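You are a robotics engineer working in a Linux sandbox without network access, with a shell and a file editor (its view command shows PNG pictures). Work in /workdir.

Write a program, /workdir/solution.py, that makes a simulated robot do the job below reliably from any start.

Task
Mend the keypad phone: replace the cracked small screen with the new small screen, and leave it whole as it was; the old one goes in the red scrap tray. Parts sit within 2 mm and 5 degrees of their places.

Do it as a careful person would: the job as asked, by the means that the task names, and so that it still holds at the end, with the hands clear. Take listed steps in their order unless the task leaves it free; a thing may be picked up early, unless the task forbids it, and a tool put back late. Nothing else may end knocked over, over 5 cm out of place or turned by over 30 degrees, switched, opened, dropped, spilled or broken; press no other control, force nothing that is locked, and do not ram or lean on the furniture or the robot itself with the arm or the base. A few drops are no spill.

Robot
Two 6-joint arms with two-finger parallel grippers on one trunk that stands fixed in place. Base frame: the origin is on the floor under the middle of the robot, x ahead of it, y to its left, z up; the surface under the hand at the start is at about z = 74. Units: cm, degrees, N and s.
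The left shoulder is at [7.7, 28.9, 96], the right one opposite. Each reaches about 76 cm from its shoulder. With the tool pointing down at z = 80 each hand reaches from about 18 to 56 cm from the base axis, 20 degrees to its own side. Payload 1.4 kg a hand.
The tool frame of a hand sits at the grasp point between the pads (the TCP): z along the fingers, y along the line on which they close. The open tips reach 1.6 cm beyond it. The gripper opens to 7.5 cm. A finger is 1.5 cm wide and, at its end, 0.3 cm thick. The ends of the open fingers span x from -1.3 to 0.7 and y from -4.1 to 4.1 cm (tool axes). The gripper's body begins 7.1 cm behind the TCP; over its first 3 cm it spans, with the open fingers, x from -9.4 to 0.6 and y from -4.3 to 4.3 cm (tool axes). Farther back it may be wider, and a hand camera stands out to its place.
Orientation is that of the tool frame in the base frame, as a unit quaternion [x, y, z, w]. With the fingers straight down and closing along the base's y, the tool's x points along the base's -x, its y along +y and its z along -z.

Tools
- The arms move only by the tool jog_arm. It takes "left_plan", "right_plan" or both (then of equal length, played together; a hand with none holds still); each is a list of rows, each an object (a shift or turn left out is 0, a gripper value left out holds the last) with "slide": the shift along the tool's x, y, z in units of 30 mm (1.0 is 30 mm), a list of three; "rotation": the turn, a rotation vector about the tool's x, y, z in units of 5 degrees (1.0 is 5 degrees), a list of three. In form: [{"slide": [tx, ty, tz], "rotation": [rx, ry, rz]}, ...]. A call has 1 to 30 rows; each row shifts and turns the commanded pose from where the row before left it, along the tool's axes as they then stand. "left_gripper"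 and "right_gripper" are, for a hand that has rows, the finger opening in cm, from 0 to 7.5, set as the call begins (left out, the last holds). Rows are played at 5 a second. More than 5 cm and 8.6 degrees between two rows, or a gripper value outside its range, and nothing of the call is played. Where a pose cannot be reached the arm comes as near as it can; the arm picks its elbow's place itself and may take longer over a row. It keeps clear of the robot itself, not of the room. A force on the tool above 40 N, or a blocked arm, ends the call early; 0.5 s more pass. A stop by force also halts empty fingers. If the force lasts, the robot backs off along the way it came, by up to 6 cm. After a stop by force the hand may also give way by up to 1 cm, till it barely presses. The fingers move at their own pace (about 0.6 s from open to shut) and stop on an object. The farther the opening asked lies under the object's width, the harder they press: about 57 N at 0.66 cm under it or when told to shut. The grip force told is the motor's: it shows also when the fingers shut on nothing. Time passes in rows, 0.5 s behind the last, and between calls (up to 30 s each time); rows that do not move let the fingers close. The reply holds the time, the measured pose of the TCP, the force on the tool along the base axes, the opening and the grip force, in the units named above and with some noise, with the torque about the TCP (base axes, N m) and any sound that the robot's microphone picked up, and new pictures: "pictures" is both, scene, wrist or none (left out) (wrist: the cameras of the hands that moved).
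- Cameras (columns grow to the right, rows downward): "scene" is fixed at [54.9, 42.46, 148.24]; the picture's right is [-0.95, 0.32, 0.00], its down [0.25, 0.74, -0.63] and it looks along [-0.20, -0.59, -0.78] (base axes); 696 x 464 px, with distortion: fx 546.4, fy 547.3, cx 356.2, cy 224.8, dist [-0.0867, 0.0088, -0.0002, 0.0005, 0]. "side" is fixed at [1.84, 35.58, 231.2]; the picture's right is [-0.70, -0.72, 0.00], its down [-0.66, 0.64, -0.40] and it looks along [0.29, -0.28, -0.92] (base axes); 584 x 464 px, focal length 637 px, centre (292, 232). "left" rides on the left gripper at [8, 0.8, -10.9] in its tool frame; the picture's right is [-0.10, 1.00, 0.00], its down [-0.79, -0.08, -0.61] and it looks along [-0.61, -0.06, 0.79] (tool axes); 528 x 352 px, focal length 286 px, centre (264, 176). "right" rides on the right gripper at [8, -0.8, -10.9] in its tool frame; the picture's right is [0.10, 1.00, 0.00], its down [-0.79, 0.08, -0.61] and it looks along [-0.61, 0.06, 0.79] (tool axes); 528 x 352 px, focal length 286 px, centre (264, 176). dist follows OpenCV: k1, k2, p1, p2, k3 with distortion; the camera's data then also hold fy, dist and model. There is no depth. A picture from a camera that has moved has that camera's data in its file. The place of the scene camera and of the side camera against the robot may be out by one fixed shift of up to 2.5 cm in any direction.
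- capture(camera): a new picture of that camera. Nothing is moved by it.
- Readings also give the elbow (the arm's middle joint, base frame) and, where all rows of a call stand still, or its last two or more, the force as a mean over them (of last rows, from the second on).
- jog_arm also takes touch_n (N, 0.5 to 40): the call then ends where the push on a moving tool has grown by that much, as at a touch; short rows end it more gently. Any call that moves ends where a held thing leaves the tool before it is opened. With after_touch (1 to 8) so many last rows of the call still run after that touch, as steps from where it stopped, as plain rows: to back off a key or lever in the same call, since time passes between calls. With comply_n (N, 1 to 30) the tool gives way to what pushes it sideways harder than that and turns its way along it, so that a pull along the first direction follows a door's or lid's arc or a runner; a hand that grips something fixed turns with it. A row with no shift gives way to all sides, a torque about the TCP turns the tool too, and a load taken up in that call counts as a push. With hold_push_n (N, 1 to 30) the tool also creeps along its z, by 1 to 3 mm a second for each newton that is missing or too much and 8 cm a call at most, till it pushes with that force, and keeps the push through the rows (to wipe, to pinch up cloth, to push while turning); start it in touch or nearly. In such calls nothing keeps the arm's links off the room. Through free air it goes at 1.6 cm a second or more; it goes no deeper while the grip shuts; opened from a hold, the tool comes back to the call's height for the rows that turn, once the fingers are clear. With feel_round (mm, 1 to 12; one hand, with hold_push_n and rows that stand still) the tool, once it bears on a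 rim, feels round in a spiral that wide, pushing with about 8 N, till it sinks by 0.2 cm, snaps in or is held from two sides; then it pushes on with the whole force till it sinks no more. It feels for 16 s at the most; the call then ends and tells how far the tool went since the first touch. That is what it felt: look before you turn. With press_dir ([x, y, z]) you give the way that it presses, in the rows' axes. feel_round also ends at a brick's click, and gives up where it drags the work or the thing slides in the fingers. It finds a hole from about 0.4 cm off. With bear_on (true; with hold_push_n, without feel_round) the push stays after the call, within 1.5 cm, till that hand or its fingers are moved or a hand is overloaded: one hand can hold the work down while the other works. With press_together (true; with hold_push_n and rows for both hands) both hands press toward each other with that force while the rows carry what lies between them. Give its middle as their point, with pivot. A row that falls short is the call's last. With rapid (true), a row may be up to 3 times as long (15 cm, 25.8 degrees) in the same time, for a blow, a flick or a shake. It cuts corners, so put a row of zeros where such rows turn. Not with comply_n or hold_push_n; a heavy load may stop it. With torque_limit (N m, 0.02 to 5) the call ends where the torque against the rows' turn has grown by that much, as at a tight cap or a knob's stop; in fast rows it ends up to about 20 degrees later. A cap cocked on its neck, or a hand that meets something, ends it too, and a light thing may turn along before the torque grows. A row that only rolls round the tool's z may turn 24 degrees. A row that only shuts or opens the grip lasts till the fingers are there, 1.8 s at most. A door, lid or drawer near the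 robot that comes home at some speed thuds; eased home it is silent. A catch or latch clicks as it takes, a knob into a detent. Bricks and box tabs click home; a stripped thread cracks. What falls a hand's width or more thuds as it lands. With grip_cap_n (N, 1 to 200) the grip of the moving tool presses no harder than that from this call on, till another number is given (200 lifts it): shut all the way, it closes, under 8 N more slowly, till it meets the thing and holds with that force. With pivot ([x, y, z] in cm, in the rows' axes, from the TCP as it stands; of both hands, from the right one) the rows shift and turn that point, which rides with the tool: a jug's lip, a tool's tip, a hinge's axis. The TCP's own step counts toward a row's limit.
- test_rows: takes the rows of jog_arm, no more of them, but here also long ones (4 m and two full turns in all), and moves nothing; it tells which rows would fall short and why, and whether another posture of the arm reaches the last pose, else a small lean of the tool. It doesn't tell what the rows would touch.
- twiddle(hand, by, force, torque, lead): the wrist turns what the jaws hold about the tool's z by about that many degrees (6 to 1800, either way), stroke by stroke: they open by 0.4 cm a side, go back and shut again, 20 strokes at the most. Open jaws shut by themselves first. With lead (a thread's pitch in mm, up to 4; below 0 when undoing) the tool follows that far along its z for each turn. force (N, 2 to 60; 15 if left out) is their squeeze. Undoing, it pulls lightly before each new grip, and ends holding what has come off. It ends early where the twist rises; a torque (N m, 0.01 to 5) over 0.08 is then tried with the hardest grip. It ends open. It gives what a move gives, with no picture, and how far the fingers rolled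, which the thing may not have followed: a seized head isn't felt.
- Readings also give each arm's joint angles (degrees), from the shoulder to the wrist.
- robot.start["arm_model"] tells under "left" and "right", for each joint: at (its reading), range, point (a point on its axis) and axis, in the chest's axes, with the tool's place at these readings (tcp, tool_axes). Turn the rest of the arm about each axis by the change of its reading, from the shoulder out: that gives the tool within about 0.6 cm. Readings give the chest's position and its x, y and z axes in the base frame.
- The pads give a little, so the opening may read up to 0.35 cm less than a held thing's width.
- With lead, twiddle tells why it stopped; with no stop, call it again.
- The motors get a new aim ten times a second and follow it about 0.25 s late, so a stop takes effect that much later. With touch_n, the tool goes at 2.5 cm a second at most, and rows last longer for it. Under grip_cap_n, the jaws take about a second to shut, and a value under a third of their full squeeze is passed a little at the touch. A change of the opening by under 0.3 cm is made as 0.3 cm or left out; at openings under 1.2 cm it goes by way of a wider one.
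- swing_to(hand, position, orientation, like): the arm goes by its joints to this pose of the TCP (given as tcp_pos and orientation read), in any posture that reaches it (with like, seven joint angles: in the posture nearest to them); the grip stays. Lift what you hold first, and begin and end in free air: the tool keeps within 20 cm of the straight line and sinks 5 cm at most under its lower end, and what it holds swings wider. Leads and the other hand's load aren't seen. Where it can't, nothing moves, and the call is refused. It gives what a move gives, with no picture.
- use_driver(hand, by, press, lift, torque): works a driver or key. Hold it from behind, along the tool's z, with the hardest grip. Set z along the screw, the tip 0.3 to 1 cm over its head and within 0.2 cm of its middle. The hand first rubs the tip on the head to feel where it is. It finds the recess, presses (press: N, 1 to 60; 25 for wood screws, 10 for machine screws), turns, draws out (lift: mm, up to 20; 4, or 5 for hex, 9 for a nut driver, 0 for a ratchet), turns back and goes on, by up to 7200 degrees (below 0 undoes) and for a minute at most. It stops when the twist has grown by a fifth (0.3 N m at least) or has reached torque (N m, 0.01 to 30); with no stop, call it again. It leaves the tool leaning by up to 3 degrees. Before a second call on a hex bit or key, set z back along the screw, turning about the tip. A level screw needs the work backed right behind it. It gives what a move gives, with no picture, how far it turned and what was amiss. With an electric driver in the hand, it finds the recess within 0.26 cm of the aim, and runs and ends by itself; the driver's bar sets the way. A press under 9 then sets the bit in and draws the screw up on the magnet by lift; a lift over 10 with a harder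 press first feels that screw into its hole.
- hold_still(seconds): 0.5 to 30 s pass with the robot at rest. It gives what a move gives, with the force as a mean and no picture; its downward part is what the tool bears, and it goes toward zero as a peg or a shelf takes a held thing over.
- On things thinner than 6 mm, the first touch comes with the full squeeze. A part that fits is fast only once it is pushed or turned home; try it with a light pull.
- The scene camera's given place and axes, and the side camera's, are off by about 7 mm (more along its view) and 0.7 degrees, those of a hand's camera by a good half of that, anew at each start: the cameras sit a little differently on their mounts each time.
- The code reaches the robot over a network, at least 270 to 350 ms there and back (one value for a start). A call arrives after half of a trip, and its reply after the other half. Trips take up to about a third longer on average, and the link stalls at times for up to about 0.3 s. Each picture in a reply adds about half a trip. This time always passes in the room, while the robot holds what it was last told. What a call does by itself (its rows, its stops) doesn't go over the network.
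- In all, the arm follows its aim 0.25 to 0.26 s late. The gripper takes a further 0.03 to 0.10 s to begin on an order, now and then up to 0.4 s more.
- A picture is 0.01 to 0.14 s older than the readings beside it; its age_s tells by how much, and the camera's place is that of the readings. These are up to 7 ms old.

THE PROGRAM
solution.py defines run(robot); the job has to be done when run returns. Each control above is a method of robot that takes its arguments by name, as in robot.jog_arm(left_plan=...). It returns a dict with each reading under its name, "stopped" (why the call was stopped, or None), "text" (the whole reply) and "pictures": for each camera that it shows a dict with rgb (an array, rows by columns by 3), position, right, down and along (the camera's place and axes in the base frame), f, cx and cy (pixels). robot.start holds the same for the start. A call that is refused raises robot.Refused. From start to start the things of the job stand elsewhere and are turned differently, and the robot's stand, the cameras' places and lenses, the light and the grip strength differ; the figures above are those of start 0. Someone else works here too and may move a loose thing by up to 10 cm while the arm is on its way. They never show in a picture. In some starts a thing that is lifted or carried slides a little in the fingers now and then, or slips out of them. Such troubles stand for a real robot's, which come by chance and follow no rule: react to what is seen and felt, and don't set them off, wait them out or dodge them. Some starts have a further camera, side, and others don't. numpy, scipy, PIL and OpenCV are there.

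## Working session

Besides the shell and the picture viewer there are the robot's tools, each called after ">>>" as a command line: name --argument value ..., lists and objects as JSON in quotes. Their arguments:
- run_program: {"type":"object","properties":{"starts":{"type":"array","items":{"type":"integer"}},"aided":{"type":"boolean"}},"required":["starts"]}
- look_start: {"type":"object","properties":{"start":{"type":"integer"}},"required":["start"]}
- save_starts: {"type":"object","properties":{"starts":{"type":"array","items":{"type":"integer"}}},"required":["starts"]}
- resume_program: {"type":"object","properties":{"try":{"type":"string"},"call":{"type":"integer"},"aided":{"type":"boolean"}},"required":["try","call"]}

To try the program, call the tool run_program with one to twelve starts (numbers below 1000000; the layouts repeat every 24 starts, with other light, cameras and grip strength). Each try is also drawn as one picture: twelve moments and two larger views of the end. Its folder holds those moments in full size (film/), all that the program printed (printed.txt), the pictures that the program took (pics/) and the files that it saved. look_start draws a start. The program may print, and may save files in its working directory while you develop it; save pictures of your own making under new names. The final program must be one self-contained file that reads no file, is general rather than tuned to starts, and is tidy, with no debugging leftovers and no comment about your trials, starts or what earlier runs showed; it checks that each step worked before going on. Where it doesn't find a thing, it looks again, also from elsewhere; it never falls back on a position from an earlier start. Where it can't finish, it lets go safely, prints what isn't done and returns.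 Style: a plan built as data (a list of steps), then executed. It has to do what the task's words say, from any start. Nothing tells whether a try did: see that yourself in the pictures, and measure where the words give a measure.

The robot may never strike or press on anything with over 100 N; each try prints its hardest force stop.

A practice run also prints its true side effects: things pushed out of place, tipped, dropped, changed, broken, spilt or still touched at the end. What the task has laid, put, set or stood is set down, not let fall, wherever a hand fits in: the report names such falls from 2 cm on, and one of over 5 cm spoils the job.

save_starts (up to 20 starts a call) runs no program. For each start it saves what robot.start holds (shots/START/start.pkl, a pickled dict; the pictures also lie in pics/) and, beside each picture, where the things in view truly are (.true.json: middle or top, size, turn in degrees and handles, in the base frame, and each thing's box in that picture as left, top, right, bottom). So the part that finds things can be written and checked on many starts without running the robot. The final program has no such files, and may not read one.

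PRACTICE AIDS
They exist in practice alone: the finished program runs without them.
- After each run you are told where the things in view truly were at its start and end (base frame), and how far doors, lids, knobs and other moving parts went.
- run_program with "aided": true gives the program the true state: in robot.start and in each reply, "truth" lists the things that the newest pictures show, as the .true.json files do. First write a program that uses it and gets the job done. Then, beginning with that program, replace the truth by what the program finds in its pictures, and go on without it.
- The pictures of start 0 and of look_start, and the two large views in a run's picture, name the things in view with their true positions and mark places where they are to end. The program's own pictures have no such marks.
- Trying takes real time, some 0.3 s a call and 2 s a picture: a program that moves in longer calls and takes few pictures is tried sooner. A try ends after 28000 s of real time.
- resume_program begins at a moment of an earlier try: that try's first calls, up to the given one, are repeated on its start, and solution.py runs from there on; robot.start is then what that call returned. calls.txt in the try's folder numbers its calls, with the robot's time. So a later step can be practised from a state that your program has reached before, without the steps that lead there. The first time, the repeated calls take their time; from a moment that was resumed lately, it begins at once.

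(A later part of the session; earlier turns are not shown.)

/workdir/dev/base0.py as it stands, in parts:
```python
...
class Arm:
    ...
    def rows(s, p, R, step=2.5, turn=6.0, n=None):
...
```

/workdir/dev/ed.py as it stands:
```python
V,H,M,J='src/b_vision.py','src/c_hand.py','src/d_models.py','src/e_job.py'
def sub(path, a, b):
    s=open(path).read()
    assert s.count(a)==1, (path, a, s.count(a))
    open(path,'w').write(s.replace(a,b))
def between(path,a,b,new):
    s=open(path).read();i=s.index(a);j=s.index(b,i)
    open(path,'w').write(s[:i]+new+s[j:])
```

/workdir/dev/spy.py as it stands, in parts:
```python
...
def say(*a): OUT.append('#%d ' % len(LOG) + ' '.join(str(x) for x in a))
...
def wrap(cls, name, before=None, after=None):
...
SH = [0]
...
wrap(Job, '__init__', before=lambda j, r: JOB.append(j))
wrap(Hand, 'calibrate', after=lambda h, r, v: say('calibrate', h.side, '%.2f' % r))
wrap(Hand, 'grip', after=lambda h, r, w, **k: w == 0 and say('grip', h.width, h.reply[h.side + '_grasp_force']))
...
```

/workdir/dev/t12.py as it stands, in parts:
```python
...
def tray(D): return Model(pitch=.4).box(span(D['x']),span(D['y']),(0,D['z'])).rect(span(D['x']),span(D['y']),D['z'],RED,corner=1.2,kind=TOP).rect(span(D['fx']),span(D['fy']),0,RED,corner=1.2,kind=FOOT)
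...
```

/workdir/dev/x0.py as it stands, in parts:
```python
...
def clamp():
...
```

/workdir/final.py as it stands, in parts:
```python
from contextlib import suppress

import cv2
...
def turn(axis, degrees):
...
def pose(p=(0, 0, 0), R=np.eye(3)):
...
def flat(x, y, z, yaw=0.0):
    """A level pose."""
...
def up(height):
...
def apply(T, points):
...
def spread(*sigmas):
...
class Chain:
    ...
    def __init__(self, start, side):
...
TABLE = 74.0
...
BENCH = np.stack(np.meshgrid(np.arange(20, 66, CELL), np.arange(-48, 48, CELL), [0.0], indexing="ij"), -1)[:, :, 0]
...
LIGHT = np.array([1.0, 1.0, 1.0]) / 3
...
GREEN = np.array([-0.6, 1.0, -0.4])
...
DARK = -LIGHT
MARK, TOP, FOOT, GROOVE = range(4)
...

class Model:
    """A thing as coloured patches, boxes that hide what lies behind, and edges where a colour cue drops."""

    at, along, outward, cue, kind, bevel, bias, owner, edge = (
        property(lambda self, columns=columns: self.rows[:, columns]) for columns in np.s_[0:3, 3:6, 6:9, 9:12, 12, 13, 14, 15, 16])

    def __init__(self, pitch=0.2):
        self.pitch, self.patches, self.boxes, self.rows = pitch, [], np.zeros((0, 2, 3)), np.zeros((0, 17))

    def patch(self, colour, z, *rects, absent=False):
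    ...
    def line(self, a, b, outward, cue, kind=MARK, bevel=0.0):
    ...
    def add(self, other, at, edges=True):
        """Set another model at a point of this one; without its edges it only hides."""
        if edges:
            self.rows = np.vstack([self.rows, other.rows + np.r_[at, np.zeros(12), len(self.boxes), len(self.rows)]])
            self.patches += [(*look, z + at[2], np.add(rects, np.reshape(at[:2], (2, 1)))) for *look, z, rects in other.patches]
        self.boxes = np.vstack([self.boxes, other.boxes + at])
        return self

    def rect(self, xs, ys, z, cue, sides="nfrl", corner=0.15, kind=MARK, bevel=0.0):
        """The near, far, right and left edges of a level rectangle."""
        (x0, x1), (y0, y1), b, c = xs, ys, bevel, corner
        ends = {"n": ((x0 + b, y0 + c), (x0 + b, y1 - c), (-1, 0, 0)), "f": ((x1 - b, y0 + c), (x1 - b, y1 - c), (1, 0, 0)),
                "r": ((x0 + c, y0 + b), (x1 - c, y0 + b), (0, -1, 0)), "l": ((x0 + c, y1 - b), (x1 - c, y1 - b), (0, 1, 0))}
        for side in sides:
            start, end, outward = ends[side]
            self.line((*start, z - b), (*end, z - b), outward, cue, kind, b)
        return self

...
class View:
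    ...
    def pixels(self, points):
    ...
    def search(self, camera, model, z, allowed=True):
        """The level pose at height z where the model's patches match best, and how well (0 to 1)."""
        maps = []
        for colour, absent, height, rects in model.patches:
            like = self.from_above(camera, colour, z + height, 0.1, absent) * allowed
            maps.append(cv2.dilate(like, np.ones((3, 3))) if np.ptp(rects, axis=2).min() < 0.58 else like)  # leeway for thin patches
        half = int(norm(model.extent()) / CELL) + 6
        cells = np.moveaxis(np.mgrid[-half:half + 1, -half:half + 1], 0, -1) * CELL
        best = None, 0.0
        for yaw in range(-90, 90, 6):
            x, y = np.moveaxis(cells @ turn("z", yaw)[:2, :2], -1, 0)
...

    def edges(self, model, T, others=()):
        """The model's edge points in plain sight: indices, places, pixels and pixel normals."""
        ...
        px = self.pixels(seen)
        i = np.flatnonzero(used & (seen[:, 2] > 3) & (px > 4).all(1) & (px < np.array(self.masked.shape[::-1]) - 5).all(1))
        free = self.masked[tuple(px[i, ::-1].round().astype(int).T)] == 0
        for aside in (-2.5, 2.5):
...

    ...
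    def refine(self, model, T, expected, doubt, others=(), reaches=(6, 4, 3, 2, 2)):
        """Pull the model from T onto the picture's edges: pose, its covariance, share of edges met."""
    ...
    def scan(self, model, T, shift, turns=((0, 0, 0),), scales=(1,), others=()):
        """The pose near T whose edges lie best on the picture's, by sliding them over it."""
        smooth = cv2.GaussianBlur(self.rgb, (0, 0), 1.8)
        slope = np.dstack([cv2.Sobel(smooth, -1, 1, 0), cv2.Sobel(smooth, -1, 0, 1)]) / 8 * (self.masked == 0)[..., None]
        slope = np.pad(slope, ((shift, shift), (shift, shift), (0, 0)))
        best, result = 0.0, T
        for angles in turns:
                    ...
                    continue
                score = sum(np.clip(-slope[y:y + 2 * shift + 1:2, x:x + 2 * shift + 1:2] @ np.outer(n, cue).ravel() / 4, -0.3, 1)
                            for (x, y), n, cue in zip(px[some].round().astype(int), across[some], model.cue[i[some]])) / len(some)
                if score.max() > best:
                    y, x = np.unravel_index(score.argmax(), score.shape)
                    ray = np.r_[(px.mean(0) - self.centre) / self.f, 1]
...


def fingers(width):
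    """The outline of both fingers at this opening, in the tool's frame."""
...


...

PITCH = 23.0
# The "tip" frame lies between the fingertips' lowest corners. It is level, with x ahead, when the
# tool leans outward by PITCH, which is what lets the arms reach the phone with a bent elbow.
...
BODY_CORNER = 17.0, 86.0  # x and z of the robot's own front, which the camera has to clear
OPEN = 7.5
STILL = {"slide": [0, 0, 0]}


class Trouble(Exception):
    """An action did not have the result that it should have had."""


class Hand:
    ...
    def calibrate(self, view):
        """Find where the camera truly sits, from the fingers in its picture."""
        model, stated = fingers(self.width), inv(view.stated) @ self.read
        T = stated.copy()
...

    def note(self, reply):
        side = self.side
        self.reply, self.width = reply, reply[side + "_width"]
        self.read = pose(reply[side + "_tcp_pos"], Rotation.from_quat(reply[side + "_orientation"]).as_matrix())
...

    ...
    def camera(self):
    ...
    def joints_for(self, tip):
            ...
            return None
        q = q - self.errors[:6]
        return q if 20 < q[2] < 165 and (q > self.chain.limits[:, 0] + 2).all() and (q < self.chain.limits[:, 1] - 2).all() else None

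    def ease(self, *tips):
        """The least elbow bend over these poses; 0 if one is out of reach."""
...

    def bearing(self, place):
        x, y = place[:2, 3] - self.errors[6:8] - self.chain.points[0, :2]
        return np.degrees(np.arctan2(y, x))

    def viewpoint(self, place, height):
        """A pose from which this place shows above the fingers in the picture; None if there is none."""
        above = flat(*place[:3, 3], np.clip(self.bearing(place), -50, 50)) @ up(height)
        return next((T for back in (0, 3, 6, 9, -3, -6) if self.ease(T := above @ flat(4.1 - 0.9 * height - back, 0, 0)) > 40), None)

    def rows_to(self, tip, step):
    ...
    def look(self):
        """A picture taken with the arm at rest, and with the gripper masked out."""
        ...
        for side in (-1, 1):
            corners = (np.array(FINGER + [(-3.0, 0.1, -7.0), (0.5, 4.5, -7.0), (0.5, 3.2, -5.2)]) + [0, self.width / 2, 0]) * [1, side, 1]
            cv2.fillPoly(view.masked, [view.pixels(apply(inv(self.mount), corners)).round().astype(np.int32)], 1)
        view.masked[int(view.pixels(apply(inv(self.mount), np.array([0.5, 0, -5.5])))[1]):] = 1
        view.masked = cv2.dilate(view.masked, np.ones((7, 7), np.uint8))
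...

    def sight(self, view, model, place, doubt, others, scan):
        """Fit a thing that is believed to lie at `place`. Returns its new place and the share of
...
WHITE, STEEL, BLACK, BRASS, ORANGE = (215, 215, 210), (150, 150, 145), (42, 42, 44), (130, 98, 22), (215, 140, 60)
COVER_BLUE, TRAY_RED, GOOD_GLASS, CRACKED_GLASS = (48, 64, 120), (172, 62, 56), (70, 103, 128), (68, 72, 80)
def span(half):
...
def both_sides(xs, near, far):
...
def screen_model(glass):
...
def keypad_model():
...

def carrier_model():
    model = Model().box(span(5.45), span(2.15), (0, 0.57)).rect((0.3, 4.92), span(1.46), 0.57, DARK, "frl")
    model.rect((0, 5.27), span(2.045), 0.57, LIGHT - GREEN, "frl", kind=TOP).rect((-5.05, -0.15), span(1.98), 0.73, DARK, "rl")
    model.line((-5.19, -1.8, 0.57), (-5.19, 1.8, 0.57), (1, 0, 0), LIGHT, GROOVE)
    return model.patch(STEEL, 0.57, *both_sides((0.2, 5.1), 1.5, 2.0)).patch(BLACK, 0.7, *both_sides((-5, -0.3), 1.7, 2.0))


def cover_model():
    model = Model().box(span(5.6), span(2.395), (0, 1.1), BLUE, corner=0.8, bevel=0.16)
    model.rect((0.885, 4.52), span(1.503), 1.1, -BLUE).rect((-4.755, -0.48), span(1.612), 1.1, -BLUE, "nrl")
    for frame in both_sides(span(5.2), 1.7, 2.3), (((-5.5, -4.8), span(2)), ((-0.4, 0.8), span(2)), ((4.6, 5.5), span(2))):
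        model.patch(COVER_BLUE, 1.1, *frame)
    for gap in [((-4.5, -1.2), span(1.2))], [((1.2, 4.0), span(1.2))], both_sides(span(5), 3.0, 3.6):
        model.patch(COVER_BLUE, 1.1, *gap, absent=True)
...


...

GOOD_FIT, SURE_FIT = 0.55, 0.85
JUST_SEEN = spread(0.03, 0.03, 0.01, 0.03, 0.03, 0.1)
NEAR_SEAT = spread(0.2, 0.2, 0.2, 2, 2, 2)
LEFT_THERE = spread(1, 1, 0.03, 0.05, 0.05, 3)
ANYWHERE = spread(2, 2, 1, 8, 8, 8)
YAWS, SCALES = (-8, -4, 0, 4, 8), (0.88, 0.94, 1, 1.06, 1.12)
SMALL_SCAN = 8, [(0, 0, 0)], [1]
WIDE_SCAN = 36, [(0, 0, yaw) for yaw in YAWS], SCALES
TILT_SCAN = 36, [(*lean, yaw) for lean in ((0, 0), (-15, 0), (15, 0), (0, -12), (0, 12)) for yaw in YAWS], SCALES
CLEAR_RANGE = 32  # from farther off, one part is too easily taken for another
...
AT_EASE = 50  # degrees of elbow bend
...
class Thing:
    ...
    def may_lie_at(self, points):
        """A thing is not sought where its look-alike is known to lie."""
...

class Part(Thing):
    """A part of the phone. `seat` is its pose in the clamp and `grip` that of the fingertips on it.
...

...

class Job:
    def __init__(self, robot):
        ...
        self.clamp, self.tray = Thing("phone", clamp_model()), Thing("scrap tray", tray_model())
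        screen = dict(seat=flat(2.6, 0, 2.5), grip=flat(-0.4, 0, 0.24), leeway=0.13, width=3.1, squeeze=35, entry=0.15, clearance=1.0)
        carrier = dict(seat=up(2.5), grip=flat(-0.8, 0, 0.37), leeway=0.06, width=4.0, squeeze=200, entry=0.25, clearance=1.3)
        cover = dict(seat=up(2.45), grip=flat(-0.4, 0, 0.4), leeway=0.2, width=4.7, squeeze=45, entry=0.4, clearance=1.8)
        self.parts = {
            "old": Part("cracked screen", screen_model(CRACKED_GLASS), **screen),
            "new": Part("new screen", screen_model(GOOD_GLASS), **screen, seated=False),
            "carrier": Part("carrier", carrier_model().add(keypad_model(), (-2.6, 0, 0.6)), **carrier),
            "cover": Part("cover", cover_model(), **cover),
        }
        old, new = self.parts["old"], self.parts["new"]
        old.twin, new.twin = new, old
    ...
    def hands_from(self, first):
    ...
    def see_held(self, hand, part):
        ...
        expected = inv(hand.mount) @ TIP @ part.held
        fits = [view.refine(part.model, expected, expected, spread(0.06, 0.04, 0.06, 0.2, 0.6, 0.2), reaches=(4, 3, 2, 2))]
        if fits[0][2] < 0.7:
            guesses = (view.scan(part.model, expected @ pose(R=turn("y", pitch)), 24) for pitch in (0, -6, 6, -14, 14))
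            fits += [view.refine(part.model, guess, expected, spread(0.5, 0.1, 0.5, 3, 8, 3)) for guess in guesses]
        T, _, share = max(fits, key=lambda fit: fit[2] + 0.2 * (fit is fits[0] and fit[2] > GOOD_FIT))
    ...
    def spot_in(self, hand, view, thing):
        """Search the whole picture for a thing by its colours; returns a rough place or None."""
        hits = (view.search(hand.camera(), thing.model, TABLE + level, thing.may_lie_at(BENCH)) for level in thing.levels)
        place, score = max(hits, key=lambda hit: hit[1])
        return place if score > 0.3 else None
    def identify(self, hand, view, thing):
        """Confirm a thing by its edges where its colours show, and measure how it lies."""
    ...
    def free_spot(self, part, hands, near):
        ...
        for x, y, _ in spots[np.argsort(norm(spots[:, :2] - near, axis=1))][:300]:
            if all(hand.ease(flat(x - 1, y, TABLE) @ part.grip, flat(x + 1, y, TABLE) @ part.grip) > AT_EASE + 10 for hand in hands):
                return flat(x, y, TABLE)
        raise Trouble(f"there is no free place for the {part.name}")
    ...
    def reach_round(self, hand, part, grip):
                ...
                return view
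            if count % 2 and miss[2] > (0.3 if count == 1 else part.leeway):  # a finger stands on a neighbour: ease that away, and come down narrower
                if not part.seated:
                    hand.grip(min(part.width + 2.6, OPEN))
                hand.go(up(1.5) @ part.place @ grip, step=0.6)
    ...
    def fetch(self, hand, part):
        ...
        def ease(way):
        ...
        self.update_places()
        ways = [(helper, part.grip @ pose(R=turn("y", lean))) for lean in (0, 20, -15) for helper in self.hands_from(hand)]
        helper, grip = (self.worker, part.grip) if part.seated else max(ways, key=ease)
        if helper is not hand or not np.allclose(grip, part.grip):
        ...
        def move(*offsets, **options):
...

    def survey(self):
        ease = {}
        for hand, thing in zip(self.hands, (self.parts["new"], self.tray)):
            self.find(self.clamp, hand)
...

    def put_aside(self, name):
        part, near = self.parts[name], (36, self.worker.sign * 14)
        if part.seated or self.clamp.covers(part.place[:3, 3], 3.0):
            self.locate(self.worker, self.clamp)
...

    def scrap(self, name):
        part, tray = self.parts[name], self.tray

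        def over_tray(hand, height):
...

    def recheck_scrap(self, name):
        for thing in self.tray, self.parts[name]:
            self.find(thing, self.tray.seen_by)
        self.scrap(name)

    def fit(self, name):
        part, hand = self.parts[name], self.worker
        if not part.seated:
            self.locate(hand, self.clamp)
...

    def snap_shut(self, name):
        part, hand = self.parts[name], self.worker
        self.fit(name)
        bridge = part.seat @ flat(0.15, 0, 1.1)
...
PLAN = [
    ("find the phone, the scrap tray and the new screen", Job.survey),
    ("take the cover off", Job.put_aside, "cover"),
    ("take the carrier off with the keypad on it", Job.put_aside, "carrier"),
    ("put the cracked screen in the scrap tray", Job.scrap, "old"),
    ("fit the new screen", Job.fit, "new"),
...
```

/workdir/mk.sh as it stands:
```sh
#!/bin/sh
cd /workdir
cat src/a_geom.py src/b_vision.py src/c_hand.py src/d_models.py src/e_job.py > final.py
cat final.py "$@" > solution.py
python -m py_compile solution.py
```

```bash
cd /workdir && cp -r src dev/src_before_tidy && cp final.py dev/final_before_tidy.py && python - <<'E'
exec(open('dev/ed.py').read())
G='src/a_geom.py'
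sub(G,'from contextlib import suppress\n','''"""Replace the cracked screen of a keypad phone; PLAN, at the end, lists the steps.

Each thing is found by its colours in a hand camera's picture, and measured by fitting an outline model to its edges.
The arms' readings are too rough for this work, so every grip and every insertion is lined up by sight.
"""

from contextlib import suppress
''')
# ---- vision
between(V,'class Model:','    def __init__(self, pitch=0.2):','''def column(index):
    return property(lambda model: model.rows[:, index])


class Model:
    """A thing as coloured patches, boxes that hide what lies behind, and edges across which a colour cue drops."""

    # One row for each edge point: its place, directions and cue; its edge's kind, bevel, blur bias, box and number.
    at, along, outward, cue = (column(slice(first, first + 3)) for first in (0, 3, 6, 9))
    kind, bevel, bias, owner, edge = map(column, range(12, 17))

''')
sub(V,'''            self.patches += [(*look, z + at[2], np.add(rects, np.reshape(at[:2], (2, 1)))) for *look, z, rects in other.patches]
''','''            for colour, absent, z, rects in other.patches:
                self.patch(colour, z + at[2], *np.add(rects, np.reshape(at[:2], (2, 1))), absent=absent)
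''')
between(V,'        ends = {"n"','        for side in sides:','''        ends = {"n": ((x0 + b, y0 + c), (x0 + b, y1 - c), (-1, 0, 0)),
                "f": ((x1 - b, y0 + c), (x1 - b, y1 - c), (1, 0, 0)),
                "r": ((x0 + c, y0 + b), (x1 - c, y0 + b), (0, -1, 0)),
                "l": ((x0 + c, y1 - b), (x1 - c, y1 - b), (0, 1, 0))}
''')
sub(V,'''            maps.append(cv2.dilate(like, np.ones((3, 3))) if np.ptp(rects, axis=2).min() < 0.58 else like)  # leeway for thin patches
''','''            thin = np.ptp(rects, axis=2).min() < 0.58
            maps.append(cv2.dilate(like, np.ones((3, 3))) if thin else like)
''')
sub(V,'''        i = np.flatnonzero(used & (seen[:, 2] > 3) & (px > 4).all(1) & (px < np.array(self.masked.shape[::-1]) - 5).all(1))
''','''        in_picture = (seen[:, 2] > 3) & (px > 4).all(1) & (px < np.array(self.masked.shape[::-1]) - 5).all(1)
        i = np.flatnonzero(used & in_picture)
''')
between(V,'        slope = np.dstack([cv2.Sobel','        best, result = 0.0, T','''        slope = np.dstack([cv2.Sobel(smooth, -1, 1, 0), cv2.Sobel(smooth, -1, 0, 1)]) / 8
        slope = np.pad(slope * (self.masked == 0)[..., None], ((shift, shift), (shift, shift), (0, 0)))
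''')
between(V,'                score = sum(np.clip(-slope','                if score.max() > best:\n                    y, x','''                score = 0.0
                for (x, y), normal, cue in zip(px[some].round().astype(int), across[some], model.cue[i[some]]):
                    window = slope[y:y + 2 * shift + 1:2, x:x + 2 * shift + 1:2]
                    score += np.clip(-window @ np.outer(normal, cue).ravel() / 4, -0.3, 1) / len(some)
''')
s=open(V).read(); i=s.index('def fingers(width):'); open(V,'w').write(s[:i].rstrip('\n')+'\n\n\n')
# ---- hand
sub(H,'''PITCH = 23.0
''','''# The corners of one finger's outline and of the palm behind it, in the tool's frame with the gripper shut.
FINGER = [(0.513, 1.359, -2.6), (0.513, 0.739, -1.124), (0.513, 0.261, 1.543),
          (0.513, -0.012, 1.543), (-0.779, -0.015, 1.543), (-3.767, 0.107, -2.0)]
PALM = [(-3.0, 0.1, -7.0), (0.5, 4.5, -7.0), (0.5, 3.2, -5.2)]
PITCH = 23.0
''')
sub(H,'''class Trouble(Exception):''','''def jaw(corners, side, width):
    """These corners on one of the two jaws, at this opening."""
    return (np.array(corners) + [0, width / 2, 0]) * [1, side, 1]


def fingers_model(width):
    model = Model(pitch=0.1)
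    for side in (-1, 1):
        corners = jaw(FINGER, side, width)
        outwards = (0, side, 0), (0, side, 0), (1, 0, 0), (0, -side, 0), (0, -side, 0)
        for a, b, outward, spare in zip(corners, corners[1:], outwards, (0.08, 0.1, 0.4, 0.18, 0.05)):
            model.line(a + spare * (b - a), b - spare * (b - a), outward, DARK)
    return model


class Trouble(Exception):''')
between(H,'        model, stated = fingers(self.width)','    def note(self, reply):','''        model, stated = fingers_model(self.width), inv(view.stated) @ self.read
        T = stated.copy()
        T[:3, 3] = view.scan(model, stated, 22, scales=(0.94, 0.97, 1, 1.03, 1.06))[:3, 3]
        doubt = spread(0.5, 0.5, 0.5, 0.15, 0.15, 0.15)
        T = view.refine(model, T, stated, doubt, reaches=(10, 8, 6, 4, 3, 2, 2))[0]
        self.mount, self.stated_tool = inv(T), stated

''')
sub(H,'''    def note(self, reply):
''','''    def note(self, reply):
        """Take over a reply's readings. The joints' errors grow less certain as they move."""
''')
sub(H,'''        q = q - self.errors[:6]
        return q if 20 < q[2] < 165 and (q > self.chain.limits[:, 0] + 2).all() and (q < self.chain.limits[:, 1] - 2).all() else None
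''','''        q, (low, high) = q - self.errors[:6], self.chain.limits.T
        return q if 20 < q[2] < 165 and ((low + 2 < q) & (q < high - 2)).all() else None
''')
sub(H,'''        return next((T for back in (0, 3, 6, 9, -3, -6) if self.ease(T := above @ flat(4.1 - 0.9 * height - back, 0, 0)) > 40), None)
''','''        poses = (above @ flat(4.1 - 0.9 * height - back, 0, 0) for back in (0, 3, 6, 9, -3, -6))
        return next((T for T in poses if self.ease(T) > 40), None)
''')
sub(H,'''            corners = (np.array(FINGER + [(-3.0, 0.1, -7.0), (0.5, 4.5, -7.0), (0.5, 3.2, -5.2)]) + [0, self.width / 2, 0]) * [1, side, 1]
            cv2.fillPoly(view.masked, [view.pixels(apply(inv(self.mount), corners)).round().astype(np.int32)], 1)
''','''            corners = apply(inv(self.mount), jaw(FINGER + PALM, side, self.width))
            cv2.fillPoly(view.masked, [view.pixels(corners).round().astype(np.int32)], 1)
''')
sub(H,'''    def bearing(self, place):
''','''    def bearing(self, place):
        """The direction of a place from the shoulder."""
''')
# ---- models
between(M,'    model.rect((0, 5.27), span(2.045)','def cover_model','''    model.rect((0, 5.27), span(2.045), 0.57, LIGHT - GREEN, "frl", kind=TOP)
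    model.rect((-5.05, -0.15), span(1.98), 0.73, DARK, "rl")
    model.line((-5.19, -1.8, 0.57), (-5.19, 1.8, 0.57), (1, 0, 0), LIGHT, GROOVE)
    model.patch(STEEL, 0.57, *both_sides((0.2, 5.1), 1.5, 2.0)).patch(BLACK, 0.7, *both_sides((-5, -0.3), 1.7, 2.0))
    return model.add(keypad_model(), (-2.6, 0, 0.6))


''')
sub(M,'''def carrier_model():
''','''def carrier_model():
    """The steel carrier with the keypad on it."""
''')
sub(M,'''    for frame in both_sides(span(5.2), 1.7, 2.3), (((-5.5, -4.8), span(2)), ((-0.4, 0.8), span(2)), ((4.6, 5.5), span(2))):
        model.patch(COVER_BLUE, 1.1, *frame)
''','''    model.patch(COVER_BLUE, 1.1, *both_sides(span(5.2), 1.7, 2.3))
    model.patch(COVER_BLUE, 1.1, *((xs, span(2)) for xs in ((-5.5, -4.8), (-0.4, 0.8), (4.6, 5.5))))
''')
# ---- job
between(J,'class Part(Thing):','class Job:','''@dataclass
class Handling:
    """How a part of the phone is gripped and seated."""

    seat: np.ndarray  # its pose in the clamp
    grip: np.ndarray  # the pose of the fingertips on it
    leeway: float  # how far the fingertips may be off in height
    width: float
    squeeze: float  # N
    entry: float  # from this height over the seat it begins to slide in
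    clearance: float  # at this height over the seat it is free to move across


SCREEN = Handling(flat(2.6, 0, 2.5), flat(-0.4, 0, 0.24), 0.13, width=3.1, squeeze=35, entry=0.15, clearance=1.0)
CARRIER = Handling(up(2.5), flat(-0.8, 0, 0.37), 0.06, width=4.0, squeeze=200, entry=0.25, clearance=1.3)
COVER = Handling(up(2.45), flat(-0.4, 0, 0.4), 0.2, width=4.7, squeeze=45, entry=0.4, clearance=1.8)


class Part(Thing):
    pass


''')
E
echo ok
```

```text
ok
```

```bash
cd /workdir && python - <<'E'
exec(open('dev/ed.py').read())
between(J,'@dataclass','class Job:','''class Part(Thing):
    """A part of the phone. `seat` is its pose in the clamp: from `entry` over it the part begins to slide in, and
    `clearance` over it it is free to move across. `grip` is the pose of the fingertips on it, give or take
    `leeway` in height. While a hand is its `holder`, `held` is its pose in that hand's tip frame."""

    def __init__(self, name, model, seat, entry, clearance, grip, leeway, width, squeeze, seated=True):
        super().__init__(name, model, levels=(0, 1.2, 2.5, 3.5))
        self.seat, self.entry, self.clearance = seat, entry, clearance
        self.grip, self.leeway, self.width, self.squeeze = grip, leeway, width, squeeze
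        self.seated, self.holder, self.held = seated, None, None


SCREEN = dict(seat=flat(2.6, 0, 2.5), entry=0.15, clearance=1.0,
              grip=flat(-0.4, 0, 0.24), leeway=0.13, width=3.1, squeeze=35)
CARRIER = dict(seat=up(2.5), entry=0.25, clearance=1.3,
               grip=flat(-0.8, 0, 0.37), leeway=0.06, width=4.0, squeeze=FULL_SQUEEZE)
COVER = dict(seat=up(2.45), entry=0.4, clearance=1.8,
             grip=flat(-0.4, 0, 0.4), leeway=0.2, width=4.7, squeeze=45)


''')
sub(H,'OPEN = 7.5\n','OPEN, FULL_SQUEEZE = 7.5, 200\n')
between(J,'        screen = dict(seat=','        old, new = self.parts','''        self.parts = {
            "old": Part("cracked screen", screen_model(CRACKED_GLASS), **SCREEN),
            "new": Part("new screen", screen_model(GOOD_GLASS), **SCREEN, seated=False),
            "carrier": Part("carrier", carrier_model(), **CARRIER),
            "cover": Part("cover", cover_model(), **COVER),
        }
''')
sub(J,'''        fits = [view.refine(part.model, expected, expected, spread(0.06, 0.04, 0.06, 0.2, 0.6, 0.2), reaches=(4, 3, 2, 2))]
''','''        fits = [view.refine(part.model, expected, expected, HELD_FAST, reaches=(4, 3, 2, 2))]
''')
sub(J,'spread(0.5, 0.1, 0.5, 3, 8, 3))','HAS_SLID)')
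sub(J,'ANYWHERE = spread(2, 2, 1, 8, 8, 8)\n','''ANYWHERE = spread(2, 2, 1, 8, 8, 8)
HELD_FAST = spread(0.06, 0.04, 0.06, 0.2, 0.6, 0.2)
HAS_SLID = spread(0.5, 0.1, 0.5, 3, 8, 3)
# Searches round an expected pose: how many pixels aside, with which turns, and at which scales.
''')
sub(J,'''GOOD_FIT, SURE_FIT = 0.55, 0.85
''','''GOOD_FIT, SURE_FIT = 0.55, 0.85  # shares of a model's edges that are met in a picture
# How far a thing may be from where it is expected.
''')
sub(J,'''        hits = (view.search(hand.camera(), thing.model, TABLE + level, thing.may_lie_at(BENCH)) for level in thing.levels)
''','''        allowed = thing.may_lie_at(BENCH)
        hits = (view.search(hand.camera(), thing.model, TABLE + level, allowed) for level in thing.levels)
''')
sub(J,'''            if all(hand.ease(flat(x - 1, y, TABLE) @ part.grip, flat(x + 1, y, TABLE) @ part.grip) > AT_EASE + 10 for hand in hands):
''','''            tips = [flat(x + ahead, y, TABLE) @ part.grip for ahead in (-1, 1)]
            if all(hand.ease(*tips) > AT_EASE + 10 for hand in hands):
''')
sub(J,'''            if count % 2 and miss[2] > (0.3 if count == 1 else part.leeway):  # a finger stands on a neighbour: ease that away, and come down narrower
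''','''            if count % 2 and miss[2] > (0.3 if count == 1 else part.leeway):
                # A finger stands on a neighbour: ease that away, and come down with a narrower opening.
''')
sub(J,'''        ways = [(helper, part.grip @ pose(R=turn("y", lean))) for lean in (0, 20, -15) for helper in self.hands_from(hand)]
''','''        grips = [part.grip @ pose(R=turn("y", lean)) for lean in (0, 20, -15)]
        ways = [(helper, grip) for grip in grips for helper in self.hands_from(hand)]
''')
sub(J,'''    def survey(self):
''','''    def survey(self):
        """Find the things, and give the work on the phone to the hand that reaches it better."""
''')
sub(J,'''    def put_aside(self, name):
''','''    def put_aside(self, name):
        """Take a part off the phone and lay it on the mat."""
''')
sub(J,'''    def scrap(self, name):
''','''    def scrap(self, name):
        """Lay a part in the scrap tray."""
''')
sub(J,'''    def recheck_scrap(self, name):
''','''    def recheck_scrap(self, name):
        """Look at the tray afresh, and put the part back in it if it has been moved out."""
''')
sub(J,'''    def fit(self, name):
''','''    def fit(self, name):
        """Put a part in its seat in the phone."""
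''')
sub(J,'''    def snap_shut(self, name):
''','''    def snap_shut(self, name):
        """Press the part home with shut fingers, on the bridge between its windows, and see that it is flush."""
''')
sub('dev/spy.py',"wrap(Hand, 'calibrate', after=lambda h, r, v: say('calibrate', h.side, '%.2f' % r))","wrap(Hand, 'calibrate', after=lambda h, r, v: say('calibrate', h.side, '%.2f' % SH[0]))")
E
./mk.sh; awk '{ if (length($0) > 120) print FILENAME":"FNR": "$0 }' src/*.py; wc -l final.py
python - <<'E'
# the tidied vision must give the same numbers as before
import importlib.util,pickle,numpy as np,types
def load(p):
    s=importlib.util.spec_from_file_location('m'+p[:3],p);m=importlib.util.module_from_spec(s);s.loader.exec_module(m);return m
A,B=load('dev/final_before_tidy.py'),load('final.py')
st=pickle.load(open('shots/3/start.pkl','rb'))
R=types.SimpleNamespace(start=st,capture=lambda camera:st)
a,b=A.Job(R),B.Job(R)
for x,y in zip(a.things,b.things):
    assert np.array_equal(x.model.rows,y.model.rows) and np.array_equal(x.model.boxes,y.model.boxes)
    assert len(x.model.patches)==len(y.model.patches) and all(np.allclose(p[3],q[3]) and np.allclose(p[0],q[0]) and p[1:3]==q[1:3] for p,q in zip(x.model.patches,y.model.patches))
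    for k in 'seat grip leeway width squeeze entry clearance seated'.split(): assert np.array_equal(getattr(x,k,0),getattr(y,k,0)),k
for h,g in zip(a.hands,b.hands):
    print(np.abs(h.mount-g.mount).max(), np.array_equal(h.look().masked,g.look().masked), np.allclose(h.viewpoint(A.flat(50,10,74),12),g.viewpoint(A.flat(50,10,74),12)))
    print(a.identify(h,h.look(),a.clamp),b.identify(g,g.look(),b.clamp), None if a.clamp.place is None else np.abs(a.clamp.place-b.clamp.place).max())
E
```

```text
1085 final.py
0.0 True True
False False None
0.0 True True
True True 0.0
```

```bash
cd /workdir && cmp final.py solution.py && echo clean
```

```text
clean
```

>>> run_program --starts '[43,44,45,46,47,48,49,50,51,52,53,54]'

```text
start 43: the program ran to its end; ended at 352 s after 224 calls; force stops 0; side effects: none; picture: runs/024_start43/film.png
truly, at the start (base frame, cm): new small screen middle [44.9, 39.1, 75.3], turned -118.0 degrees; steel carrier middle [51.0, 14.0, 76.9], turned -90.0 degrees; keypad middle [48.4, 14.0, 77.4], turned -90.0 degrees; keypad phone body middle [51.0, 14.0, 76.3], turned -90.0 degrees; blue phone cover middle [51.0, 14.0, 77.0], turned -90.0 degrees; cracked small screen middle [53.6, 14.0, 76.8], turned -90.0 degrees; red scrap tray top [54.5, -3.9, 74.4], turned -82.0 degrees; blue parts tray middle [44.9, 39.1, 74.5], turned -118.0 degrees; phone clamp middle [51.0, 14.0, 75.2], turned -90.0 degrees; red scrap tray middle [54.5, -3.9, 74.5], turned -82.0 degrees
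truly, at the end (base frame, cm): new small screen middle [53.6, 14.0, 76.8], turned -90.0 degrees; steel carrier middle [51.0, 14.0, 76.9], turned -90.0 degrees; keypad middle [48.4, 14.0, 77.4], turned -90.0 degrees; keypad phone body middle [51.0, 14.0, 76.3], turned -90.0 degrees; blue phone cover middle [51.0, 14.0, 77.0], turned -90.0 degrees; cracked small screen middle [54.7, -3.9, 74.6], turned -65.0 degrees; red scrap tray top [54.6, -3.9, 74.4], turned -82.0 degrees; blue parts tray middle [44.9, 39.1, 74.5], turned -118.0 degrees; phone clamp middle [51.0, 14.0, 75.2], turned -90.0 degrees; red scrap tray middle [54.6, -3.9, 74.5], turned -82.0 degrees
The phone is mended.

start 44: the program ran to its end; ended at 218 s after 145 calls; force stops 0; side effects: none; picture: runs/024_start44/film.png
truly, at the start (base frame, cm): new small screen middle [43.9, 15.8, 75.3], turned -73.0 degrees; steel carrier middle [51.0, -6.0, 76.9], turned -90.0 degrees; keypad middle [48.4, -6.0, 77.4], turned -90.0 degrees; keypad phone body middle [51.0, -6.0, 76.3], turned -90.0 degrees; blue phone cover middle [51.0, -6.0, 77.0], turned -90.0 degrees; cracked small screen middle [53.6, -6.0, 76.8], turned -90.0 degrees; red scrap tray top [48.6, -31.1, 74.4], turned -62.0 degrees; blue parts tray middle [43.9, 15.8, 74.5], turned -73.0 degrees; phone clamp middle [51.0, -6.0, 75.2], turned -90.0 degrees; red scrap tray middle [48.6, -31.1, 74.5], turned -62.0 degrees
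truly, at the end (base frame, cm): new small screen middle [43.9, 15.8, 75.3], turned -73.0 degrees; steel carrier middle [35.4, -6.2, 74.4], turned -88.0 degrees; keypad middle [32.8, -6.3, 74.9], turned -88.0 degrees; keypad phone body middle [51.0, -6.0, 76.3], turned -90.0 degrees; blue phone cover middle [34.7, -13.0, 74.5], turned -88.0 degrees; cracked small screen middle [44.7, -20.2, 74.3], turned -88.0 degrees; red scrap tray top [48.6, -31.1, 74.4], turned -62.0 degrees; blue parts tray middle [43.9, 15.8, 74.5], turned -73.0 degrees; red scrap tray middle [48.6, -31.1, 74.5], turned -62.0 degrees; phone clamp middle [51.0, -6.0, 75.2], turned -90.0 degrees
put the cracked screen in the scrap tray: something is in the way of the cracked screen
put the cracked screen in the scrap tray: something is in the way of the cracked screen
put the cracked screen in the scrap tray: something is in the way of the cracked screen
put the cracked screen in the scrap tray: something is in the way of the cracked screen
put the cracked screen in the scrap tray: something is in the way of the cracked screen
put the cracked screen in the scrap tray: something is in the way of the cracked screen
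put the cracked screen in the scrap tray: something is in the way of the cracked screen
put the cracked screen in the scrap tray: something is in the way of the cracked screen
Not done: put the cracked screen in the scrap tray; fit the new screen; put the carrier and the keypad back; put the cover back; press the cover home; see that the cracked screen is still in the scrap tray

start 45: the program ran to its end; ended at 314 s after 206 calls; force stops 0; side effects: none; picture: runs/024_start45/film.png
truly, at the start (base frame, cm): new small screen middle [47.5, 23.8, 75.3], turned -72.0 degrees; steel carrier middle [51.0, 4.0, 76.9], turned -90.0 degrees; keypad middle [48.4, 4.0, 77.4], turned -90.0 degrees; keypad phone body middle [51.0, 4.0, 76.3], turned -90.0 degrees; blue phone cover middle [51.0, 4.0, 77.0], turned -90.0 degrees; cracked small screen middle [53.6, 4.0, 76.8], turned -90.0 degrees; red scrap tray top [51.9, -21.3, 74.4], turned -76.0 degrees; blue parts tray middle [47.5, 23.8, 74.5], turned -72.0 degrees; red scrap tray middle [51.9, -21.3, 74.5], turned -76.0 degrees; phone clamp middle [51.0, 4.0, 75.2], turned -90.0 degrees; keypad phone leaflet middle [74.7, 10.5, 87.3], turned -91.0 degrees
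truly, at the end (base frame, cm): new small screen middle [53.6, 4.0, 76.8], turned -90.0 degrees; steel carrier middle [51.0, 4.0, 76.9], turned -90.0 degrees; keypad middle [48.4, 4.0, 77.4], turned -90.0 degrees; keypad phone body middle [51.0, 4.0, 76.3], turned -90.0 degrees; blue phone cover middle [51.0, 4.0, 77.0], turned -90.0 degrees; cracked small screen middle [52.0, -21.5, 74.6], turned -79.0 degrees; red scrap tray top [51.9, -21.3, 74.4], turned -76.0 degrees; blue parts tray middle [47.5, 23.8, 74.5], turned -72.0 degrees; red scrap tray middle [51.9, -21.3, 74.5], turned -76.0 degrees; phone clamp middle [51.0, 4.0, 75.2], turned -90.0 degrees
The phone is mended.

start 46: the program ran to its end; ended at 291 s after 191 calls; force stops 0; side effects: none; picture: runs/024_start46/film.png
truly, at the start (base frame, cm): new small screen middle [50.6, 20.0, 75.3], turned -123.0 degrees; steel carrier middle [51.0, -6.0, 76.9], turned -90.0 degrees; keypad middle [48.4, -6.0, 77.4], turned -90.0 degrees; keypad phone body middle [51.0, -6.0, 76.3], turned -90.0 degrees; blue phone cover middle [51.0, -6.0, 77.0], turned -90.0 degrees; cracked small screen middle [53.6, -6.0, 76.8], turned -90.0 degrees; red scrap tray top [52.0, -25.3, 74.4], turned -91.0 degrees; blue parts tray middle [50.6, 20.0, 74.5], turned -123.0 degrees; phone clamp middle [51.0, -6.0, 75.2], turned -90.0 degrees; red scrap tray middle [52.0, -25.3, 74.5], turned -91.0 degrees
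truly, at the end (base frame, cm): new small screen middle [53.6, -6.0, 76.8], turned -90.0 degrees; steel carrier middle [51.0, -6.0, 76.9], turned -90.0 degrees; keypad middle [48.4, -5.9, 77.4], turned -90.0 degrees; keypad phone body middle [51.0, -6.0, 76.3], turned -90.0 degrees; blue phone cover middle [51.0, -6.0, 77.0], turned -90.0 degrees; cracked small screen middle [52.3, -25.4, 74.6], turned -85.0 degrees; red scrap tray top [52.0, -25.3, 74.4], turned -91.0 degrees; red scrap tray middle [52.0, -25.3, 74.5], turned -91.0 degrees; blue parts tray middle [50.6, 20.0, 74.5], turned -123.0 degrees; phone clamp middle [51.0, -6.0, 75.2], turned -90.0 degrees
The phone is mended.

start 47: the program ran to its end; ended at 374 s after 227 calls; force stops 0; side effects: none; picture: runs/024_start47/film.png
truly, at the start (base frame, cm): new small screen middle [48.8, 19.7, 75.3], turned -64.0 degrees; steel carrier middle [51.0, 4.0, 76.9], turned -90.0 degrees; keypad middle [48.4, 4.0, 77.4], turned -90.0 degrees; keypad phone body middle [51.0, 4.0, 76.3], turned -90.0 degrees; blue phone cover middle [51.0, 4.0, 77.0], turned -90.0 degrees; cracked small screen middle [53.6, 4.0, 76.8], turned -90.0 degrees; red scrap tray top [48.9, -16.8, 74.4], turned -118.0 degrees; blue parts tray middle [48.8, 19.7, 74.5], turned -64.0 degrees; phone clamp middle [51.0, 4.0, 75.2], turned -90.0 degrees; red scrap tray middle [48.9, -16.8, 74.5], turned -118.0 degrees
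truly, at the end (base frame, cm): new small screen middle [53.6, 4.0, 76.8], turned -90.0 degrees; steel carrier middle [51.0, 4.0, 76.9], turned -90.0 degrees; keypad middle [48.4, 4.0, 77.4], turned -90.0 degrees; keypad phone body middle [51.0, 4.0, 76.3], turned -90.0 degrees; blue phone cover middle [51.0, 4.0, 77.0], turned -90.0 degrees; cracked small screen middle [48.9, -16.9, 74.6], turned -76.0 degrees; red scrap tray top [48.9, -16.8, 74.4], turned -118.0 degrees; blue parts tray middle [48.8, 19.7, 74.5], turned -64.0 degrees; red scrap tray middle [48.9, -16.8, 74.5], turned -118.0 degrees; phone clamp middle [51.0, 4.0, 75.2], turned -90.0 degrees
put the cover back: the cover is not where it was
The phone is mended.

start 48: the program ran to its end; ended at 341 s after 223 calls; force stops 0; side effects: none; picture: runs/024_start48/film.png
truly, at the start (base frame, cm): new small screen middle [45.9, 14.4, 75.3], turned -119.0 degrees; steel carrier middle [51.0, -6.0, 76.9], turned -90.0 degrees; keypad middle [48.4, -6.0, 77.4], turned -90.0 degrees; keypad phone body middle [51.0, -6.0, 76.3], turned -90.0 degrees; blue phone cover middle [51.0, -6.0, 77.0], turned -90.0 degrees; cracked small screen middle [53.6, -6.0, 76.8], turned -90.0 degrees; red scrap tray top [51.7, -27.1, 74.4], turned -114.0 degrees; red scrap tray middle [51.7, -27.1, 74.5], turned -114.0 degrees; phone clamp middle [51.0, -6.0, 75.2], turned -90.0 degrees; blue parts tray middle [45.9, 14.4, 74.5], turned -119.0 degrees; keypad phone leaflet middle [75.8, -4.4, 87.3], turned -93.0 degrees
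truly, at the end (base frame, cm): new small screen middle [53.6, -6.0, 76.8], turned -90.0 degrees; steel carrier middle [51.0, -6.0, 76.9], turned -90.0 degrees; keypad middle [48.4, -6.0, 77.4], turned -90.0 degrees; keypad phone body middle [51.0, -6.0, 76.3], turned -90.0 degrees; blue phone cover middle [51.0, -6.0, 77.0], turned -90.0 degrees; cracked small screen middle [51.9, -27.1, 74.6], turned -85.0 degrees; red scrap tray top [51.7, -27.1, 74.4], turned -114.0 degrees; blue parts tray middle [45.9, 14.4, 74.5], turned -119.0 degrees; red scrap tray middle [51.7, -27.1, 74.5], turned -114.0 degrees; phone clamp middle [51.0, -6.0, 75.2], turned -90.0 degrees
put the carrier and the keypad back: the right hand was stopped: stopped in row 4 (right hand): the held thing left the tool; the commanded pose is now the measured one
The phone is mended.

start 49: the program ran to its end; ended at 385 s after 244 calls; force stops 0; side effects: none; picture: runs/024_start49/film.png
truly, at the start (base frame, cm): new small screen middle [45.0, 26.5, 75.3], turned -54.0 degrees; steel carrier middle [51.0, 4.0, 76.9], turned -90.0 degrees; keypad middle [48.4, 4.0, 77.4], turned -90.0 degrees; keypad phone body middle [51.0, 4.0, 76.3], turned -90.0 degrees; blue phone cover middle [51.0, 4.0, 77.0], turned -90.0 degrees; cracked small screen middle [53.6, 4.0, 76.8], turned -90.0 degrees; red scrap tray top [49.3, -20.8, 74.4], turned -79.0 degrees; blue parts tray middle [45.0, 26.5, 74.5], turned -54.0 degrees; red scrap tray middle [49.3, -20.8, 74.5], turned -79.0 degrees; phone clamp middle [51.0, 4.0, 75.2], turned -90.0 degrees
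truly, at the end (base frame, cm): new small screen middle [53.6, 4.0, 76.8], turned -90.0 degrees; steel carrier middle [51.0, 4.0, 76.9], turned -90.0 degrees; keypad middle [48.4, 4.0, 77.4], turned -90.0 degrees; keypad phone body middle [51.0, 4.0, 76.3], turned -90.0 degrees; blue phone cover middle [51.0, 4.0, 77.0], turned -90.0 degrees; cracked small screen middle [49.4, -21.0, 74.6], turned -78.0 degrees; red scrap tray top [49.3, -20.8, 74.4], turned -79.0 degrees; blue parts tray middle [45.0, 26.5, 74.5], turned -54.0 degrees; red scrap tray middle [49.3, -20.8, 74.5], turned -79.0 degrees; phone clamp middle [51.0, 4.0, 75.2], turned -90.0 degrees
put the cracked screen in the scrap tray: the cracked screen is not where it was
fit the new screen: the new screen is not where it was
The phone is mended.

start 50: the program ran to its end; ended at 349 s after 248 calls; force stops 0; side effects: none; picture: runs/024_start50/film.png
truly, at the start (base frame, cm): new small screen middle [48.9, 16.2, 75.3], turned -94.0 degrees; steel carrier middle [51.0, -6.0, 76.9], turned -90.0 degrees; keypad middle [48.4, -6.0, 77.4], turned -90.0 degrees; keypad phone body middle [51.0, -6.0, 76.3], turned -90.0 degrees; blue phone cover middle [51.0, -6.0, 77.0], turned -90.0 degrees; cracked small screen middle [53.6, -6.0, 76.8], turned -90.0 degrees; red scrap tray top [50.2, -19.8, 74.4], turned -78.0 degrees; red scrap tray middle [50.2, -19.8, 74.5], turned -78.0 degrees; phone clamp middle [51.0, -6.0, 75.2], turned -90.0 degrees; blue parts tray middle [48.9, 16.2, 74.5], turned -94.0 degrees
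truly, at the end (base frame, cm): new small screen middle [53.0, -6.2, 76.8], turned -90.0 degrees; steel carrier middle [50.5, -6.3, 76.9], turned -90.0 degrees; keypad middle [47.9, -6.2, 77.4], turned -90.0 degrees; keypad phone body middle [50.5, -6.3, 76.3], turned -90.0 degrees; blue phone cover middle [50.5, -6.3, 77.0], turned -90.0 degrees; cracked small screen middle [50.5, -20.0, 74.6], turned -77.0 degrees; red scrap tray top [50.2, -19.8, 74.4], turned -78.0 degrees; red scrap tray middle [50.2, -19.8, 74.5], turned -78.0 degrees; blue parts tray middle [48.9, 16.2, 74.5], turned -94.0 degrees; phone clamp middle [50.5, -6.3, 75.2], turned -90.0 degrees
put the carrier and the keypad back: the right hand was stopped: stopped in row 6 (right hand): the held thing left the tool; the commanded pose is now the measured one
The phone is mended.

start 51: the program ran to its end; ended at 306 s after 188 calls; force stops 0; side effects: none; picture: runs/024_start51/film.png
truly, at the start (base frame, cm): new small screen middle [50.0, 12.0, 75.3], turned -100.0 degrees; steel carrier middle [51.0, -6.0, 76.9], turned -90.0 degrees; keypad middle [48.4, -6.0, 77.4], turned -90.0 degrees; keypad phone body middle [51.0, -6.0, 76.3], turned -90.0 degrees; blue phone cover middle [51.0, -6.0, 77.0], turned -90.0 degrees; cracked small screen middle [53.6, -6.0, 76.8], turned -90.0 degrees; red scrap tray top [55.5, -26.9, 74.4], turned -91.0 degrees; blue parts tray middle [50.0, 12.0, 74.5], turned -100.0 degrees; phone clamp middle [51.0, -6.0, 75.2], turned -90.0 degrees; red scrap tray middle [55.5, -26.9, 74.5], turned -91.0 degrees
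truly, at the end (base frame, cm): new small screen middle [53.6, -6.0, 76.8], turned -90.0 degrees; steel carrier middle [51.0, -6.0, 76.9], turned -90.0 degrees; keypad middle [48.4, -6.0, 77.4], turned -90.0 degrees; keypad phone body middle [51.0, -6.0, 76.3], turned -90.0 degrees; blue phone cover middle [51.0, -6.0, 77.0], turned -90.0 degrees; cracked small screen middle [55.6, -27.1, 74.6], turned -87.0 degrees; red scrap tray top [55.5, -26.9, 74.4], turned -91.0 degrees; red scrap tray middle [55.5, -26.9, 74.5], turned -91.0 degrees; blue parts tray middle [50.0, 12.0, 74.5], turned -100.0 degrees; phone clamp middle [51.0, -6.0, 75.2], turned -90.0 degrees
The phone is mended.

start 52: the program ran to its end; ended at 348 s after 223 calls; force stops 0; side effects: none; picture: runs/024_start52/film.png
truly, at the start (base frame, cm): new small screen middle [46.1, 28.2, 75.3], turned -105.0 degrees; steel carrier middle [51.0, 9.0, 76.9], turned -90.0 degrees; keypad middle [48.4, 9.0, 77.4], turned -90.0 degrees; keypad phone body middle [51.0, 9.0, 76.3], turned -90.0 degrees; blue phone cover middle [51.0, 9.0, 77.0], turned -90.0 degrees; cracked small screen middle [53.6, 9.0, 76.8], turned -90.0 degrees; red scrap tray top [52.9, -7.7, 74.4], turned -94.0 degrees; blue parts tray middle [46.1, 28.2, 74.5], turned -105.0 degrees; phone clamp middle [51.0, 9.0, 75.2], turned -90.0 degrees; red scrap tray middle [52.9, -7.7, 74.5], turned -94.0 degrees; keypad phone leaflet middle [76.2, 15.1, 87.3], turned -87.0 degrees
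truly, at the end (base frame, cm): new small screen middle [53.6, 9.0, 76.8], turned -90.0 degrees; steel carrier middle [51.0, 9.0, 76.9], turned -90.0 degrees; keypad middle [48.4, 9.0, 77.4], turned -90.0 degrees; keypad phone body middle [51.0, 9.0, 76.3], turned -90.0 degrees; blue phone cover middle [51.0, 9.0, 77.0], turned -90.0 degrees; cracked small screen middle [53.0, -7.7, 74.6], turned -66.0 degrees; red scrap tray top [52.9, -7.7, 74.4], turned -94.0 degrees; blue parts tray middle [46.1, 28.2, 74.5], turned -105.0 degrees; phone clamp middle [51.0, 9.0, 75.2], turned -90.0 degrees; red scrap tray middle [52.9, -7.7, 74.5], turned -94.0 degrees
fit the new screen: the new screen is not where it was
The phone is mended.

start 53: the program ran to its end; ended at 355 s after 235 calls; force stops 0; side effects: none; picture: runs/024_start53/film.png
truly, at the start (base frame, cm): new small screen middle [48.8, 18.1, 75.3], turned -85.0 degrees; steel carrier middle [51.0, 4.0, 76.9], turned -90.0 degrees; keypad middle [48.4, 4.0, 77.4], turned -90.0 degrees; keypad phone body middle [51.0, 4.0, 76.3], turned -90.0 degrees; blue phone cover middle [51.0, 4.0, 77.0], turned -90.0 degrees; cracked small screen middle [53.6, 4.0, 76.8], turned -90.0 degrees; red scrap tray top [53.1, -16.7, 74.4], turned -80.0 degrees; red scrap tray middle [53.1, -16.7, 74.5], turned -80.0 degrees; blue parts tray middle [48.8, 18.1, 74.5], turned -85.0 degrees; phone clamp middle [51.0, 4.0, 75.2], turned -90.0 degrees
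truly, at the end (base frame, cm): new small screen middle [53.6, 4.0, 76.8], turned -90.0 degrees; steel carrier middle [51.0, 4.0, 76.9], turned -90.0 degrees; keypad middle [48.4, 4.0, 77.4], turned -90.0 degrees; keypad phone body middle [51.0, 4.0, 76.3], turned -90.0 degrees; blue phone cover middle [51.0, 4.0, 77.0], turned -90.0 degrees; cracked small screen middle [53.3, -17.0, 74.6], turned -76.0 degrees; red scrap tray top [53.1, -16.7, 74.4], turned -80.0 degrees; blue parts tray middle [48.8, 18.1, 74.5], turned -85.0 degrees; red scrap tray middle [53.1, -16.7, 74.5], turned -80.0 degrees; phone clamp middle [51.0, 4.0, 75.2], turned -90.0 degrees
The phone is mended.

start 54: the program ran to its end; ended at 376 s after 224 calls; force stops 0; side effects: none; picture: runs/024_start54/film.png
truly, at the start (base frame, cm): new small screen middle [49.3, 38.7, 75.3], turned -103.0 degrees; steel carrier middle [51.0, 14.0, 76.9], turned -90.0 degrees; keypad middle [48.4, 14.0, 77.4], turned -90.0 degrees; keypad phone body middle [51.0, 14.0, 76.3], turned -90.0 degrees; blue phone cover middle [51.0, 14.0, 77.0], turned -90.0 degrees; cracked small screen middle [53.6, 14.0, 76.8], turned -90.0 degrees; red scrap tray top [52.6, -8.9, 74.4], turned -114.0 degrees; blue parts tray middle [49.3, 38.7, 74.5], turned -103.0 degrees; red scrap tray middle [52.6, -8.9, 74.5], turned -114.0 degrees; phone clamp middle [51.0, 14.0, 75.2], turned -90.0 degrees
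truly, at the end (base frame, cm): new small screen middle [53.6, 14.0, 76.8], turned -90.0 degrees; steel carrier middle [51.0, 14.0, 76.9], turned -90.0 degrees; keypad middle [48.4, 14.0, 77.4], turned -90.0 degrees; keypad phone body middle [51.0, 14.0, 76.3], turned -90.0 degrees; blue phone cover middle [51.0, 14.0, 77.0], turned -90.0 degrees; cracked small screen middle [52.7, -9.1, 74.6], turned -64.0 degrees; red scrap tray top [52.6, -8.9, 74.4], turned -114.0 degrees; blue parts tray middle [49.3, 38.7, 74.5], turned -103.0 degrees; phone clamp middle [51.0, 14.0, 75.2], turned -90.0 degrees; red scrap tray middle [52.6, -8.9, 74.5], turned -114.0 degrees
fit the new screen: the new screen is not where it was
put the cover back: the cover is not where it was
The phone is mended.
```

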